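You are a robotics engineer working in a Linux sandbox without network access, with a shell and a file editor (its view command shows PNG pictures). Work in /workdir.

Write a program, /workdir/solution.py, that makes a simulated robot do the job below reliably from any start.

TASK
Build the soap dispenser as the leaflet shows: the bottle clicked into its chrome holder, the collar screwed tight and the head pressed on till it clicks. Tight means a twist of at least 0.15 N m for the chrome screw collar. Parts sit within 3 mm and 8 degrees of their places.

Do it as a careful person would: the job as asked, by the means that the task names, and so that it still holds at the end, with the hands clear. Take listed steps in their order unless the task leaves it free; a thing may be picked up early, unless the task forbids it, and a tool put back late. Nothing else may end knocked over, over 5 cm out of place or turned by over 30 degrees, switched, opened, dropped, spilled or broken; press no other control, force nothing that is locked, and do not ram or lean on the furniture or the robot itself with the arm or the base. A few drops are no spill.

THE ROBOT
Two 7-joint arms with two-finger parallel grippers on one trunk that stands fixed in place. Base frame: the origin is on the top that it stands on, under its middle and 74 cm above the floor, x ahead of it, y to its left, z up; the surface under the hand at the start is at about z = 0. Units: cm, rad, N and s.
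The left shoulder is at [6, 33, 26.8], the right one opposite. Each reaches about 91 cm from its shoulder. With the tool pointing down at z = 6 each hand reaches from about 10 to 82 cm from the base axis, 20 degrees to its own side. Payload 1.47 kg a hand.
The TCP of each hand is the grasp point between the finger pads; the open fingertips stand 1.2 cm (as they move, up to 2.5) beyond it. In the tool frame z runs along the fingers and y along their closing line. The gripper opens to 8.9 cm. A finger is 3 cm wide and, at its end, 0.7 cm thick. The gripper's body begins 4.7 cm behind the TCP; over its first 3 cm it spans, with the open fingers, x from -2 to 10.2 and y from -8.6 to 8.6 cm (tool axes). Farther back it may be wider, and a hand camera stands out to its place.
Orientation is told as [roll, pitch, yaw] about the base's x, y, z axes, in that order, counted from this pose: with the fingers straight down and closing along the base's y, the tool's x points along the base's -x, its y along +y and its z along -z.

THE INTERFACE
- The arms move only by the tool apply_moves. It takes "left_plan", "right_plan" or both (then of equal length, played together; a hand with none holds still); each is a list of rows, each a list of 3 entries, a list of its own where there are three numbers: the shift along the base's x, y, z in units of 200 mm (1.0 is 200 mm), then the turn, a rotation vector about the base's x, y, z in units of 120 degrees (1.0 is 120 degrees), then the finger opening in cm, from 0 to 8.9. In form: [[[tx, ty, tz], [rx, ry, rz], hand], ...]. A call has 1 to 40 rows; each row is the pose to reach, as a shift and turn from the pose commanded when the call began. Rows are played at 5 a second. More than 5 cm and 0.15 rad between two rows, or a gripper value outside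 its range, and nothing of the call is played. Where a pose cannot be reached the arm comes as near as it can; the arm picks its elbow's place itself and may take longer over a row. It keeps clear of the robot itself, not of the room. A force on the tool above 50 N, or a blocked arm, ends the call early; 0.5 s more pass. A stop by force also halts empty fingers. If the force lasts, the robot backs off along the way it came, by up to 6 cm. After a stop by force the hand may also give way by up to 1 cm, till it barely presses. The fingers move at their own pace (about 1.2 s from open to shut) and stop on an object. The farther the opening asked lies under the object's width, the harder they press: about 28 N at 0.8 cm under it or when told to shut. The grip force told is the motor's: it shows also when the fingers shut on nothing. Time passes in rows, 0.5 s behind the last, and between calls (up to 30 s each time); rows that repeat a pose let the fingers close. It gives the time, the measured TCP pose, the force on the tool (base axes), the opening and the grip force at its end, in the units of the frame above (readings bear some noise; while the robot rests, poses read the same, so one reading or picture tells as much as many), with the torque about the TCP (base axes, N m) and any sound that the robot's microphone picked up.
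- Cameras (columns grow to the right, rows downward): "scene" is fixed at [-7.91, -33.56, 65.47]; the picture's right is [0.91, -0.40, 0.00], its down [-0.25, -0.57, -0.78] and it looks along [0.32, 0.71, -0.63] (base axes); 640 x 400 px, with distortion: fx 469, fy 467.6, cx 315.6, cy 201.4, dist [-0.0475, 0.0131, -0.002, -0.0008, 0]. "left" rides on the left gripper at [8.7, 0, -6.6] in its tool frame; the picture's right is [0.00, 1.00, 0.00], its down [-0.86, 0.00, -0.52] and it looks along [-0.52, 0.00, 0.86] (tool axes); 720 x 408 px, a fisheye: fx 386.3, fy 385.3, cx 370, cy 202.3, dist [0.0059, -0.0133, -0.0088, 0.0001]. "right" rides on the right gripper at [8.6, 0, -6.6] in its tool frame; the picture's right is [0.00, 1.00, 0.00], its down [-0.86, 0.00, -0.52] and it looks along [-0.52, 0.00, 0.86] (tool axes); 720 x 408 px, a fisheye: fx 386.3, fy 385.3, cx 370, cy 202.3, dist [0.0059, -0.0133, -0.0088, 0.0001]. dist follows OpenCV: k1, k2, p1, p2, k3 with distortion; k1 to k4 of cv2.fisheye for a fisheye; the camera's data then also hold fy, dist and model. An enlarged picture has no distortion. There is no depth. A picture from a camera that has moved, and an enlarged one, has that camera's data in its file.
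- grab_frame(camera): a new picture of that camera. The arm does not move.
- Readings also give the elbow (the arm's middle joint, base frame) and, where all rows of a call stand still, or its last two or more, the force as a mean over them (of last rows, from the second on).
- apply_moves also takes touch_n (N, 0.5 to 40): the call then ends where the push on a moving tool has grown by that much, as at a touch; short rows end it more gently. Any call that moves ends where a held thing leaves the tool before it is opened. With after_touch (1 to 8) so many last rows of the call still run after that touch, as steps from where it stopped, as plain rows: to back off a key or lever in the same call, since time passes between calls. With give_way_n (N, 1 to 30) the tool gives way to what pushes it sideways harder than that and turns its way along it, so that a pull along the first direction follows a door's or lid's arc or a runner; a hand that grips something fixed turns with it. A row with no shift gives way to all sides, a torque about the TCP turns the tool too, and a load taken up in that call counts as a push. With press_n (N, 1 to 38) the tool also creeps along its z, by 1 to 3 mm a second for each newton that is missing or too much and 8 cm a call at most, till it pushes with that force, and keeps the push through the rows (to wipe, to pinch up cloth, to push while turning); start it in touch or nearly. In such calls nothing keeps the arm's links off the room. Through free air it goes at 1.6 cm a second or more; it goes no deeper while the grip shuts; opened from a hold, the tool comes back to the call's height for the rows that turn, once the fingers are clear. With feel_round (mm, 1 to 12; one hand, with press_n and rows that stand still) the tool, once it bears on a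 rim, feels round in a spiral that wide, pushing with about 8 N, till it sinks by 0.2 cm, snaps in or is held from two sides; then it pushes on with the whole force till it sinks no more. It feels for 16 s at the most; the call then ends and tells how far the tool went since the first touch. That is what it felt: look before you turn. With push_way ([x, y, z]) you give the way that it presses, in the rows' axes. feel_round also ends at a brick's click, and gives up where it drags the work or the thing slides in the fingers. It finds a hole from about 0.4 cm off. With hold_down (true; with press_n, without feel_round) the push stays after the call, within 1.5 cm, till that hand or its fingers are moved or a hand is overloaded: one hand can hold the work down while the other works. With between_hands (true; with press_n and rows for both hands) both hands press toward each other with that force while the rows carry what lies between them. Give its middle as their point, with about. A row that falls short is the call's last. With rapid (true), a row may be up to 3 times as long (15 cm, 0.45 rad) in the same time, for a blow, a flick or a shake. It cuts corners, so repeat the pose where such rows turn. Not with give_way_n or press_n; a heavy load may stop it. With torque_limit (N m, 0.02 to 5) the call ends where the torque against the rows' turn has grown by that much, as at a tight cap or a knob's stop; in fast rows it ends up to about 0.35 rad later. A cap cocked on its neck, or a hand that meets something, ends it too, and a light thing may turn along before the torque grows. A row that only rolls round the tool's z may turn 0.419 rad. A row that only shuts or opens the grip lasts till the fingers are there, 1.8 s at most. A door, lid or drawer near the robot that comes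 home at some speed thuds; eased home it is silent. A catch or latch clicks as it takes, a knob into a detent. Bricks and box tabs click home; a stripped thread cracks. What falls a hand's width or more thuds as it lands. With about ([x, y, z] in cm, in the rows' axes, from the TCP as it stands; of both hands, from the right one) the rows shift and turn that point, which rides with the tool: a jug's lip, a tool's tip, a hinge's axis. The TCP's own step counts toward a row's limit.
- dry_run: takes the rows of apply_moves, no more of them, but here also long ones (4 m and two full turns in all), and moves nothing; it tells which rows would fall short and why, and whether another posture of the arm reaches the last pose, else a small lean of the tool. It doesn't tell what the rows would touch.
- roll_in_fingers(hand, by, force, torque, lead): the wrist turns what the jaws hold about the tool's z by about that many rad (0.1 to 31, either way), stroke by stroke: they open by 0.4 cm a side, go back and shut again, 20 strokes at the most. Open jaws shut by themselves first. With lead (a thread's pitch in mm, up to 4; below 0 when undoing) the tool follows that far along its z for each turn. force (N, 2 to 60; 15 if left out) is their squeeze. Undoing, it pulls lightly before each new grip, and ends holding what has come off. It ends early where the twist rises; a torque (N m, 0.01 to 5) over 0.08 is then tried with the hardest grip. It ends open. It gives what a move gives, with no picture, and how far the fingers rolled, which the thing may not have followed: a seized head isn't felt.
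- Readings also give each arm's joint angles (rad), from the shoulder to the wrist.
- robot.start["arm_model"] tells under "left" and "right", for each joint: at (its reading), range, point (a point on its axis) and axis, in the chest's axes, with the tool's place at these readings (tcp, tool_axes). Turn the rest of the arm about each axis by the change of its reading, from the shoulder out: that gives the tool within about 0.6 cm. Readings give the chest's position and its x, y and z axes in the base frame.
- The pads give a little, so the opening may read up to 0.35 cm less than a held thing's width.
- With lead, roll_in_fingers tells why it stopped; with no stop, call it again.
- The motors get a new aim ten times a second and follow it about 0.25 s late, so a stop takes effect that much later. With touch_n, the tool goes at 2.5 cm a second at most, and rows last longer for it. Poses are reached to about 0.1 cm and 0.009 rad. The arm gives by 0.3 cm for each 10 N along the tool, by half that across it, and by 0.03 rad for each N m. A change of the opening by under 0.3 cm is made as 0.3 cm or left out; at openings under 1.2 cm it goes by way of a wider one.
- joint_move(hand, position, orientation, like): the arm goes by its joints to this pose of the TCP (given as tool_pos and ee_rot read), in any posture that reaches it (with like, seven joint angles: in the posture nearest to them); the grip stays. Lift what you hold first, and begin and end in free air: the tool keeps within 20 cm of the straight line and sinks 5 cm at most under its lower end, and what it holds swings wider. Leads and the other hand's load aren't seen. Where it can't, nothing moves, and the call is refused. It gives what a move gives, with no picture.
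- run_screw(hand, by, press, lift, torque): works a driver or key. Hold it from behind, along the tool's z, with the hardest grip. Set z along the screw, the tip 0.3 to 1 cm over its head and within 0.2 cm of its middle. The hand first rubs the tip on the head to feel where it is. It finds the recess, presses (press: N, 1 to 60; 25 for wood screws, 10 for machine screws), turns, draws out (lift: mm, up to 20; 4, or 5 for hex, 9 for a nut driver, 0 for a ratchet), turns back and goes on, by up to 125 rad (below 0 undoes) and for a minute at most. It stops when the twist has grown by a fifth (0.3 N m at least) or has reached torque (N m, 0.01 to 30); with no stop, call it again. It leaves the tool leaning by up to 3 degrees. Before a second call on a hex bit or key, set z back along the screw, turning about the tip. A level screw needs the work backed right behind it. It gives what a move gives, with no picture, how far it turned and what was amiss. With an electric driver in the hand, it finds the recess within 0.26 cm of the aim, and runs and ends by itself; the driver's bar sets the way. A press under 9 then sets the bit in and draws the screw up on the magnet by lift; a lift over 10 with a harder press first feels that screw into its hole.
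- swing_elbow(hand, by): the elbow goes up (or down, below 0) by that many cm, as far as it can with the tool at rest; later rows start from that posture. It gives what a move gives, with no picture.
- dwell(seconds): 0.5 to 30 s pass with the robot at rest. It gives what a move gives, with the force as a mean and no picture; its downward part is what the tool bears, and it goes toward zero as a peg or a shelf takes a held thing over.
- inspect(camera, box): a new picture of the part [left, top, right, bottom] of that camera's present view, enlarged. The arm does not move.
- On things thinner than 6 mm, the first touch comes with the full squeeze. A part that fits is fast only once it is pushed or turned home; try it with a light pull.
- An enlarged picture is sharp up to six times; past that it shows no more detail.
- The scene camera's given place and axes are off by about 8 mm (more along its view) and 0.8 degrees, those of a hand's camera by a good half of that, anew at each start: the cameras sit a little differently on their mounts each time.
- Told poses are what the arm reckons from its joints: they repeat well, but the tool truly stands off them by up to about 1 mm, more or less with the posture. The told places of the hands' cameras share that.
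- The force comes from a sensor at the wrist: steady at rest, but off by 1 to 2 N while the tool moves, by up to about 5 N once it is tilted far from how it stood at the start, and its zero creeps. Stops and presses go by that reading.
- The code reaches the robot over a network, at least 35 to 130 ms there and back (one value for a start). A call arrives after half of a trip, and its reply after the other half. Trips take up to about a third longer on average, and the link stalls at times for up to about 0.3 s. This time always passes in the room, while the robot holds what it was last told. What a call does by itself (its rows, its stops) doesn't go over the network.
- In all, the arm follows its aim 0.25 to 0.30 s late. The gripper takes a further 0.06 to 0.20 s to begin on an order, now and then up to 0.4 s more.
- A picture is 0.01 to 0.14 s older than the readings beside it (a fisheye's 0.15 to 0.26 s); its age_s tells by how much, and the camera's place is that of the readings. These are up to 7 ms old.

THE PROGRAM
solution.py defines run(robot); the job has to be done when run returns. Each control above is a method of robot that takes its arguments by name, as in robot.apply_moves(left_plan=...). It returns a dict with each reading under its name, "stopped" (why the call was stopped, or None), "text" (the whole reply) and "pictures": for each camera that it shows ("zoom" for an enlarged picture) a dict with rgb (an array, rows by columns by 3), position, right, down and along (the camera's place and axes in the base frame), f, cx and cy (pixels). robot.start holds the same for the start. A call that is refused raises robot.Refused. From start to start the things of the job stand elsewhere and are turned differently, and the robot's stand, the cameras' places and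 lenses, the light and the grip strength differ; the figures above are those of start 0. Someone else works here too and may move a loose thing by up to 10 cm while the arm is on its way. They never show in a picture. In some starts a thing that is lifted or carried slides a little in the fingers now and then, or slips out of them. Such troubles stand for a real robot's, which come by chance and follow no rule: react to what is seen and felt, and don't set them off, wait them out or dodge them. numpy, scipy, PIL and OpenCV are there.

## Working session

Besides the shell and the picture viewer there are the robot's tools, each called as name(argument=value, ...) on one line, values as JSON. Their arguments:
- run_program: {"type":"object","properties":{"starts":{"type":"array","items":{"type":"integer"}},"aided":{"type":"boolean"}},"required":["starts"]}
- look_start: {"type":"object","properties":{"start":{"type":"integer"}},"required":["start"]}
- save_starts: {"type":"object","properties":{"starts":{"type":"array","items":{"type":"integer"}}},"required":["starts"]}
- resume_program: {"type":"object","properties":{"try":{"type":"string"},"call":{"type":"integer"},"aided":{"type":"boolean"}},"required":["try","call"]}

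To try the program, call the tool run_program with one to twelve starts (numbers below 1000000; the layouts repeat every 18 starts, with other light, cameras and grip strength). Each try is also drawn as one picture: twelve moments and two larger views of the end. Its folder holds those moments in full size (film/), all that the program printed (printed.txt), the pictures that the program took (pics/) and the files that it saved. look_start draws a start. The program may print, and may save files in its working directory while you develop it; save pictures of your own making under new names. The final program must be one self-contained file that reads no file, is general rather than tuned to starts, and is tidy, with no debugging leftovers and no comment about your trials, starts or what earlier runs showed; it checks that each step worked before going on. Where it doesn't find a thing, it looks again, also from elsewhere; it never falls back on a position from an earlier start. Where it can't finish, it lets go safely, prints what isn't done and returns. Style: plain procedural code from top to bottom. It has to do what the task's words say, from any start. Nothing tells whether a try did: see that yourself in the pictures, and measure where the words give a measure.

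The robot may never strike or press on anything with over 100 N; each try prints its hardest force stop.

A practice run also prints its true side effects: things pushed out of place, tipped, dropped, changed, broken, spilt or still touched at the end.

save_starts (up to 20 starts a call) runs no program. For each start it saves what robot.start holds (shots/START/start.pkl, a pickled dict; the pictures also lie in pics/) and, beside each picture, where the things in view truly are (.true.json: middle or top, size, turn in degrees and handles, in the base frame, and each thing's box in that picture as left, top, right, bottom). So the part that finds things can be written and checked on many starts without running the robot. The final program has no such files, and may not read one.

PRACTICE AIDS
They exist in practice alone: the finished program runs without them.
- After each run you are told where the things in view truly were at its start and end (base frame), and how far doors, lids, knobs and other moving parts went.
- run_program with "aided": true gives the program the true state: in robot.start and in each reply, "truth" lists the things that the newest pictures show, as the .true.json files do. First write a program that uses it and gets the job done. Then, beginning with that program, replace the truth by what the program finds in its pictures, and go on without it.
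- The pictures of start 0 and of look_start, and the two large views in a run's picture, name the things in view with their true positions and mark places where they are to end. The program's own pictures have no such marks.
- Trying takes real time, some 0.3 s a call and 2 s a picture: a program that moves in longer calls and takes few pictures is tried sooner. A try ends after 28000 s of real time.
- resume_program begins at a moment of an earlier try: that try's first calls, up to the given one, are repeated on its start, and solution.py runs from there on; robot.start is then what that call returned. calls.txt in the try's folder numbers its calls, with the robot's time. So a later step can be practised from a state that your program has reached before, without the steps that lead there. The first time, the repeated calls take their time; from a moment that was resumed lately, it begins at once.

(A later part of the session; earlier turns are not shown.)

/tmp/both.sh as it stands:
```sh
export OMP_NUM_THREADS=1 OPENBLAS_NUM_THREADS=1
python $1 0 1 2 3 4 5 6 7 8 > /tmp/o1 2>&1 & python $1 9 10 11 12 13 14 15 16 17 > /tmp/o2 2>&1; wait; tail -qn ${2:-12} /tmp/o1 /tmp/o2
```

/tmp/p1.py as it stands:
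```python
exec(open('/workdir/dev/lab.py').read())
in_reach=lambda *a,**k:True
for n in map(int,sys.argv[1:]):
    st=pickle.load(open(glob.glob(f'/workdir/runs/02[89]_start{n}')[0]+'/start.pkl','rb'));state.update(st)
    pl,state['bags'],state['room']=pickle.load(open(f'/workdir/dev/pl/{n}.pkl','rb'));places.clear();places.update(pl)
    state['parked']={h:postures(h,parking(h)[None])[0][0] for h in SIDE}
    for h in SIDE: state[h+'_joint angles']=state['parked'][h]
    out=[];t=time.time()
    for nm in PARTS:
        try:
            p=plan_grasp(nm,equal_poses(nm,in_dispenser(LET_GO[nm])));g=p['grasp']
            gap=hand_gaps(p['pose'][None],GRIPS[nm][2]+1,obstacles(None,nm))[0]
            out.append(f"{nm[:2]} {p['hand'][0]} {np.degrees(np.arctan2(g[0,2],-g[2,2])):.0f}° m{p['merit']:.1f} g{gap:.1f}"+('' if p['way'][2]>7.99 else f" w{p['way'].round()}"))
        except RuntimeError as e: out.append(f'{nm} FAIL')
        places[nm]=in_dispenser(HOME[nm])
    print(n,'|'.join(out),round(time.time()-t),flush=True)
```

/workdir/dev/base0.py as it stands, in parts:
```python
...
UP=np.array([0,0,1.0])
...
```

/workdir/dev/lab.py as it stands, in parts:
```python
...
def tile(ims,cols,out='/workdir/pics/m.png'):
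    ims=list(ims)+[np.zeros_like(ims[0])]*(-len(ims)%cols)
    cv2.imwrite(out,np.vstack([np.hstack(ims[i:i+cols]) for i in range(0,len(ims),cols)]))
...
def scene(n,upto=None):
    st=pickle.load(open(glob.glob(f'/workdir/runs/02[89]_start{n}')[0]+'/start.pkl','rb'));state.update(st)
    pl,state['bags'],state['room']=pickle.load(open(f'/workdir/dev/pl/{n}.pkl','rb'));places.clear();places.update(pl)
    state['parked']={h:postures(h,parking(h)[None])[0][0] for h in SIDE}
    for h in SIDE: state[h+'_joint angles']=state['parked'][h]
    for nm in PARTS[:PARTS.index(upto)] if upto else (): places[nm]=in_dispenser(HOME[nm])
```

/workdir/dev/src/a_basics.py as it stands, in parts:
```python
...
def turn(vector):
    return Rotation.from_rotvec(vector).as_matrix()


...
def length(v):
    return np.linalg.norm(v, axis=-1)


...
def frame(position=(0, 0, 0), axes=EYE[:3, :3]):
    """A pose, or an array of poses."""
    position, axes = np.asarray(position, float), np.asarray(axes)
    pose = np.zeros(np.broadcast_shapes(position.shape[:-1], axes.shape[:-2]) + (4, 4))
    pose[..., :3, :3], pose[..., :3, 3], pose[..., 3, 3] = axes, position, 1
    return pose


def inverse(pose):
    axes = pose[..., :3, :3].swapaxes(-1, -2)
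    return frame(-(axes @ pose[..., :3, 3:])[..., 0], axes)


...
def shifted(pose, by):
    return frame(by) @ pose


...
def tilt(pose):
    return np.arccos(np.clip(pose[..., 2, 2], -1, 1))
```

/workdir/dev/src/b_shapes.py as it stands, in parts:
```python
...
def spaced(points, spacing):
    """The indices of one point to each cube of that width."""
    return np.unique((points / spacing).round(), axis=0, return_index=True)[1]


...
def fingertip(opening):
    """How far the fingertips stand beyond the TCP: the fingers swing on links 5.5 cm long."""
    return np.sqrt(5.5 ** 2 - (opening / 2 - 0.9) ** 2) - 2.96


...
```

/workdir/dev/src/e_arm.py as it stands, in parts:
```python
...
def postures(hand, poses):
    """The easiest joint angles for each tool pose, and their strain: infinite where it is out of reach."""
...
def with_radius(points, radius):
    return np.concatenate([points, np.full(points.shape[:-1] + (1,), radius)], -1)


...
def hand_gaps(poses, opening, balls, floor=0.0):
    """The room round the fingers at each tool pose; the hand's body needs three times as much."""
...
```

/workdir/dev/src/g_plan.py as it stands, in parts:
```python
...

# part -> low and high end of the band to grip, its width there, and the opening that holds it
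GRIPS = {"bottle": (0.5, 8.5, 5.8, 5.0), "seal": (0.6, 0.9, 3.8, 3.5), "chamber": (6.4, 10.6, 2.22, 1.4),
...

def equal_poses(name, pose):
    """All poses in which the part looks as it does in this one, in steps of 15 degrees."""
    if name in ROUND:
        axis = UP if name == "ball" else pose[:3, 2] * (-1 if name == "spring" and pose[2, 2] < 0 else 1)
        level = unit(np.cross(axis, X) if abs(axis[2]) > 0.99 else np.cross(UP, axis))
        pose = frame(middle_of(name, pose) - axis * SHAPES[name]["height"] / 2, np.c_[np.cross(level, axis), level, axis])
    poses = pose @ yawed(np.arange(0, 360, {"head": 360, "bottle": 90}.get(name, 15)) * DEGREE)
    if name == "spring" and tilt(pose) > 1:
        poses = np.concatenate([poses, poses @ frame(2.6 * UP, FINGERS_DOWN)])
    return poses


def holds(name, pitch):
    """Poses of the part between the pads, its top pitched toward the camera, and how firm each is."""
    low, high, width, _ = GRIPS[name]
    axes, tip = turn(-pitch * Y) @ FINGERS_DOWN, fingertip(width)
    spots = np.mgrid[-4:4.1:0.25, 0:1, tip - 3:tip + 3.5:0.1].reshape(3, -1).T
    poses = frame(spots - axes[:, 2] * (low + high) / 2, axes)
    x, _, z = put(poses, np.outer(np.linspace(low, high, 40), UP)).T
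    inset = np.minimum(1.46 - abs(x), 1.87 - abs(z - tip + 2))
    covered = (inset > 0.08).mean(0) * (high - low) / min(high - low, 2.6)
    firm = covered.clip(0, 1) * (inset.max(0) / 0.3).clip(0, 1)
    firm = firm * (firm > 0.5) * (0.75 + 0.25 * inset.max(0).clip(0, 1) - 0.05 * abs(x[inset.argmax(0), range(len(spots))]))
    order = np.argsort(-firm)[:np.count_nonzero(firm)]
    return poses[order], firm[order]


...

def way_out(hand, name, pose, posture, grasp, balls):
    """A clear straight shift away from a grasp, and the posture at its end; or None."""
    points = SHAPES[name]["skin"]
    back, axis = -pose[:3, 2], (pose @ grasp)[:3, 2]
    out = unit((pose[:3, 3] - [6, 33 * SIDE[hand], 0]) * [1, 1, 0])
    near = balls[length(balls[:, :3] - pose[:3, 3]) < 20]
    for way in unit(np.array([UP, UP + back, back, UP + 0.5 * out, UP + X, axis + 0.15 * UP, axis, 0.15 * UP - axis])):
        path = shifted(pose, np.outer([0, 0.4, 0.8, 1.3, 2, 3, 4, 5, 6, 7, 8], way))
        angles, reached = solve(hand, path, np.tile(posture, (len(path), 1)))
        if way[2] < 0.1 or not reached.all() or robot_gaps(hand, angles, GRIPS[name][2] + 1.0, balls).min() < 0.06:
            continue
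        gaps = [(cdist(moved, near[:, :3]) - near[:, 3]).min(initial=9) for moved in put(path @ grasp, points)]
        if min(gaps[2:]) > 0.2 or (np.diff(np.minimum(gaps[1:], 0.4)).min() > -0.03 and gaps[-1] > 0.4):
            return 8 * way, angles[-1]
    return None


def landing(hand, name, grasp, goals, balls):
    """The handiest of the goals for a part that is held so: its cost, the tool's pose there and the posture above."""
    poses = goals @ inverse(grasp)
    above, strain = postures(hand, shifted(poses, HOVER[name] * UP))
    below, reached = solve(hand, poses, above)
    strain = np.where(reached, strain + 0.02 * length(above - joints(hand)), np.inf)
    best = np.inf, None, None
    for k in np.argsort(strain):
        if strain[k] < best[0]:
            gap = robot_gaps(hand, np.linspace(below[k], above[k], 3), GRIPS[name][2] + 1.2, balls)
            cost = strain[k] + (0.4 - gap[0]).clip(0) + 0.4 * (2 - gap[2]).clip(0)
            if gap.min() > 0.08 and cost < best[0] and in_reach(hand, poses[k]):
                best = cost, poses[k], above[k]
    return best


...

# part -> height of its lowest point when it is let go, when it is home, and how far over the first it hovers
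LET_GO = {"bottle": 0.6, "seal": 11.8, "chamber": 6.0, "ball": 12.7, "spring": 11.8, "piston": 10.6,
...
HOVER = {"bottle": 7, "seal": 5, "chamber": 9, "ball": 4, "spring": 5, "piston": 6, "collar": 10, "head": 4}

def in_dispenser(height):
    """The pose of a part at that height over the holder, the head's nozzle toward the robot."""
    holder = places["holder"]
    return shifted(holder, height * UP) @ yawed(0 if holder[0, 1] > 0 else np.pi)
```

```bash
cd /workdir/dev/src && python - <<'EOF'
s=open('g_plan.py').read()
old=s[s.index("# part -> low and high end of the band"):s.index("def equal_poses")]
new='''# part -> low and high end of the band to grip, its width there, the opening that holds it,
#         and the height up to which the fingers must leave the part free
GRIPS = {"bottle": (0.5, 8.5, 5.8, 5.0, 3.9), "seal": (0.6, 0.9, 3.8, 3.5, 0.3),
         "chamber": (6.4, 10.6, 2.22, 1.4, 6.2), "ball": (0.5, 0.6, 1.1, 0.6, 0.0),
         "spring": (0.1, 2.5, 1.58, 1.2, 0.85), "piston": (1.8, 5.75, 1.0, 0.2, 2.3),
         "collar": (0.0, 2.35, 4.55, 3.7, -0.5), "head": (2.52, 2.66, 3.12, 2.3, -1.0)}

# part -> heights of its lowest point: where it first meets the dispenser, where it is let go, and at home
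HEIGHTS = {"bottle": (3.9, 0.6, 0.52), "seal": (11.9, 11.8, 11.32), "chamber": (12.2, 6.2, 1.53),
           "ball": (12.7, 12.7, 8.15), "spring": (12.55, 11.85, 8.5), "piston": (12.55, 10.6, 10.6),
           "collar": (17.4, 11.0, 10.3), "head": (17.4, 17.2, 16.27)}


'''
s=s.replace(old,new)
old=s[s.index("def holds("):s.index("def way_out")]
new='''def holds(name, pitch, spin):
    """Poses of the part between the pads, its top pitched toward the camera, and how firm each is."""
    low, high, width, _, free = GRIPS[name]
    axes, tip = turn(-pitch * Y) @ FINGERS_DOWN @ turn(spin * UP), fingertip(width)
    spots = np.mgrid[-4:4.1:0.125, 0:1, tip - 3:tip + 3.5:0.1].reshape(3, -1).T
    poses = frame(spots - axes[:, 2] * (low + high) / 2, axes)
    x, _, z = put(poses, np.outer(np.linspace(low, high, 30), UP)).T
    inset = np.minimum(1.46 - abs(x), 1.87 - abs(z - tip + 2))
    firm = ((inset > 0.08).mean(0) * max(1, (high - low) / 2.6)).clip(0, 1) * (inset.max(0) / 0.3).clip(0, 1)
    good = (firm > 0.5) & (put(inverse(poses), np.array([[-1.5, 0, tip], [1.5, 0, tip]]))[..., 2].min(1) > free)
    firm *= 0.75 + 0.25 * inset.max(0).clip(0, 1) - 0.05 * abs(x[inset.argmax(0), range(len(spots))])
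    poses, firm = poses[good], firm[good]
    wider = SHAPES[name]["points"] @ axes.T
    wider = wider[abs(wider[:, 1]) > width / 2 + 0.05] * [1, 0, 1]
    x, _, z = (poses[:, None, :3, 3] + wider[spaced(wider, 0.15)]).T
    room = np.maximum(abs(x) - 1.5, z - tip).min(0, initial=0.3)
    firm = (firm + room) * (room > 0.12)
    order = np.argsort(-firm)[:np.count_nonzero(firm)]
    return poses[order], firm[order]


def lean(poses):
    """How far the fingers point away from straight down."""
    return np.pi - tilt(poses)


def grasps(name, goals, balls):
    """Rows (merit, tool pose, part in the tool frame) of the grasps that have room and can serve a goal."""
    width, own = GRIPS[name][2], with_radius(SHAPES[name]["skin"], 0)
    starts, found = equal_poses(name, places[name]), []
    balls = balls[length(balls[:, :3] - places[name][:3, 3]) < 30]
    for pitch, spin in np.mgrid[-90:91:10, 0:360:15 if name == "head" else 360].reshape(2, -1).T * DEGREE:
        back = inverse(frame(axes=turn(-pitch * Y) @ FINGERS_DOWN @ turn(spin * UP)))
        here, there = (ends[(lean(ends @ back) < 1.3) & (abs((ends @ back)[:, 2, 1]) < 0.55)]
                       for ends in (starts, goals))
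        poses, firm = holds(name, pitch, spin) if len(here) and len(there) else ((), ())
        if not len(poses):
            continue
        some = np.unique(np.geomspace(1, len(poses), 100).astype(int) - 1)
        tools = inverse(poses[some])
        room = 2 * hand_gaps(tools, width + 1, own, -99)
        merit = firm[some] + room.clip(0, 0.35) - 0.4 * lean(there @ back).min() ** 2 + 0.2 * min(pitch, 0)
        tools, merit = tools[room > 0.15], merit[room > 0.15]
        for start in here if len(tools) else ():
            over_table = hand_gaps(start @ tools, width, own[:0])
            some = np.argsort(-merit - 1.5 * over_table.clip(-1, 0.35))[:30:3]
            gaps = np.minimum(hand_gaps(start @ tools[some], width + 1.0, balls), over_table[some])
            worth = merit[some] + 1.5 * gaps.clip(0, 0.35) + 0.1 * gaps.clip(0, 1.5) - 9 * (gaps < 0.08)
            best = tools[some[worth.argmax()]]
            found.append((worth.max() - 0.4 * lean(start @ best) ** 2, start @ best, inverse(best)))
    return sorted((row for row in found if row[0] > -3), key=lambda row: -row[0])[:400]


'''
s=s.replace(old,new)
old=s[s.index("# part -> height of its lowest point when it is let go"):s.index("def in_dispenser")]
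s=s.replace(old,'')
s=s.replace("above, strain = postures(hand, shifted(poses, HOVER[name] * UP))","above, strain = postures(hand, shifted(poses, hover(name) * UP))")
s=s.replace('''def landing(''','''def hover(name):
    """How far above the place where it is let go a part is brought first."""
    return HEIGHTS[name][0] - HEIGHTS[name][1] + 4


def landing(''')
open('g_plan.py','w').write(s)
EOF
sed -i 's/HOME\[nm\]/HEIGHTS[nm][2]/; s/LET_GO\[nm\]/HEIGHTS[nm][1]/' /tmp/p1.py ../lab.py; time bash /tmp/both.sh /tmp/p1.py
```

```text
0 bo l 60° m1.5 g0.4|se l 0° m1.8 g0.5|chamber FAIL|ba l 0° m1.8 g0.4|sp l 0° m1.5 g0.9|pi l 0° m2.2 g1.5|co l 0° m1.8 g0.6|he l -10° m2.1 g1.2 21
1 bo l 60° m1.6 g0.9|se l 0° m2.0 g0.5|chamber FAIL|ba l 0° m1.9 g0.4|spring FAIL|pi l 0° m2.2 g1.5|co l 0° m1.9 g0.6|he l 0° m2.2 g1.3 22
2 bottle FAIL|se l 0° m1.8 g0.5|ch l 70° m0.8 g0.2|ba l 0° m1.8 g0.4|sp l 0° m1.5 g0.3|pi l 0° m2.2 g1.5|co r 20° m1.6 g0.5|he l -10° m2.1 g0.8 23
3 bo r -50° m1.5 g0.9|se r 0° m2.0 g0.5|ch r 60° m0.7 g0.1|ba r 30° m1.5 g0.4|sp r 0° m1.7 g0.9|pi l 10° m2.1 g1.5 w[0. 1. 8.]|co r 0° m1.8 g0.6|he r 0° m2.2 g1.6 21
4 bottle FAIL|se r 0° m2.0 g0.5|ch l 70° m0.6 g0.2|ba l 20° m1.7 g0.5|sp r 0° m1.6 g0.8|pi r 0° m2.1 g1.4|co l 0° m1.8 g0.6|he r 0° m2.2 g1.2 23
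5 bo r 70° m1.4 g1.1|se l 0° m2.0 g0.4|ch l 60° m1.5 g0.3|ba l 0° m2.0 g0.4|sp l -20° m1.5 g0.7|pi l 0° m2.3 g1.5|co r 0° m1.7 g0.6|he l -20° m1.8 g0.4 20
6 bo r -50° m1.5 g1.2|se r 0° m2.0 g0.5|ch r 70° m1.4 g0.4|ba l 0° m1.9 g0.5|sp r 0° m1.7 g0.9|pi l 0° m2.2 g1.5|co r 0° m1.8 g0.6|he r -30° m1.8 g0.5 22
7 bo r 70° m1.4 g1.4|se l 0° m2.0 g0.5|ch l -70° m1.2 g0.4|ba l 0° m1.9 g0.4|sp r -30° m1.1 g0.3 w[1. 2. 8.]|pi l 0° m2.2 g1.3|co r 0° m1.8 g0.6|he l 0° m2.2 g1.1 22
8 bo l 50° m1.6 g0.4|se l 0° m2.0 g0.5|ch l -70° m1.2 g0.4|ba l 0° m2.0 g0.4|sp r 0° m1.6 g0.9|pi l 0° m2.3 g1.5|co l 0° m1.9 g0.6|he l 0° m2.2 g1.6 18
9 bo l 50° m1.6 g0.4|se l 0° m1.9 g0.5|ch l 50° m1.1 g0.5|ba l 0° m1.9 g0.4|sp l 0° m1.6 g0.4|pi l 0° m2.2 g1.5|co l 0° m1.9 g0.6|he r 10° m2.1 g0.8 20
10 bo r 70° m1.4 g0.7|se r 0° m2.0 g0.5|ch l 70° m1.2 g0.3 w[0. 1. 8.]|ba r 0° m1.9 g0.4|sp l 0° m1.6 g0.9|pi r 0° m2.2 g1.5|co r 0° m1.9 g0.6|he r 0° m2.2 g1.1 19
11 bottle FAIL|se r 0° m2.0 g0.5|ch r 70° m1.4 g0.3|ba l 0° m1.9 g0.4|sp l 20° m1.4 g0.9|pi l 0° m2.2 g1.5|co r 0° m1.8 g0.6|he l -10° m1.9 g0.4 23
12 bo r 60° m1.6 g1.0|se r 0° m2.0 g0.5|ch r 70° m1.3 g0.4|ba l 0° m1.9 g0.4|spring FAIL|pi l 0° m2.2 g1.3|co r 0° m1.8 g0.6|he l 0° m2.0 g0.3 21
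13 bo r 50° m1.6 g0.4|se r 0° m2.0 g0.5|ch r 70° m1.4 g0.4|ba r 0° m1.9 g0.4|sp l 0° m1.6 g0.9|pi r 0° m2.2 g1.5|co r 0° m1.9 g0.6|he l 0° m2.1 g0.9 20
14 bo l 50° m1.7 g0.4|se l 0° m1.9 g0.5|chamber FAIL|ba l 0° m2.0 g0.5|sp l 0° m1.7 g0.9|pi l 0° m2.2 g1.1|co l 0° m1.8 g0.6|he l 0° m2.3 g1.5 17
15 bo r 60° m1.6 g0.9|se r 0° m2.0 g0.5|ch r 70° m1.4 g0.4|ba r 0° m1.9 g0.5|sp l -20° m1.3 g0.7|pi r 0° m2.2 g1.5|co r 0° m1.9 g0.5|he r 0° m2.3 g1.6 19
16 bottle FAIL|se l 0° m1.7 g0.2|chamber FAIL|ba l 0° m2.0 g0.4|sp l 0° m1.7 g0.9|pi l 0° m2.3 g1.5|co l 0° m1.8 g0.6|he l -20° m1.6 g0.2 w[2. 2. 8.] 20
17 bo l -50° m1.4 g0.9 w[0. 3. 8.]|seal FAIL|ch l 70° m1.4 g0.4|ba l 0° m2.0 g0.5|sp l 0° m1.7 g0.9|pi l 0° m2.3 g1.5|co r 0° m1.7 g0.6|he l 0° m2.3 g1.4 18
real	3m13.374s
user	5m57.023s
sys	0m2.631s
```

```bash
cd /workdir && cat >> dev/lab.py <<'EOF'
def topmap(n=None,size=480,extra=()):
    im=np.full((size,size,3),255,np.uint8);c=places['holder'][:2,3];k=size/76
    uv=lambda P:np.c_[size/2-(P[:,1]-c[1])*k,size/2-(P[:,0]-c[0])*k].astype(int)
    col=dict(holder=(0,0,0),bottle=(200,200,0),seal=(255,0,0),chamber=(0,0,255),ball=(0,0,0),spring=(255,0,255),piston=(0,160,0),collar=(120,120,120),head=(0,140,255),board=(100,170,220),leaflet=(200,200,200),stand=(90,60,60))
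    for nm in sorted(places,key=lambda a:a in PARTS):
        for p in uv(put(places[nm],SHAPES[nm]['skin'])): cv2.circle(im,tuple(p.tolist()),0,col[nm],-1)
    for p in uv(state['bags']): cv2.circle(im,tuple(p.tolist()),3,(0,80,160),-1)
    for P in extra:
        for p in uv(P): cv2.circle(im,tuple(p.tolist()),1,(0,200,0),-1)
    cv2.putText(im,str(n),(5,20),0,.7,(0,0,0),2);cv2.rectangle(im,(0,0),(size-1,size-1),(0,0,0));return im
EOF
cat > /tmp/t.py <<'EOF'
exec(open('/workdir/dev/lab.py').read())
ims=[]
for n in (0,1,2,4,11,14,16,17):
    scene(n);ims.append(topmap(n,400))
tile(ims,4)
EOF
python /tmp/t.py
```

```text
(no output)
```

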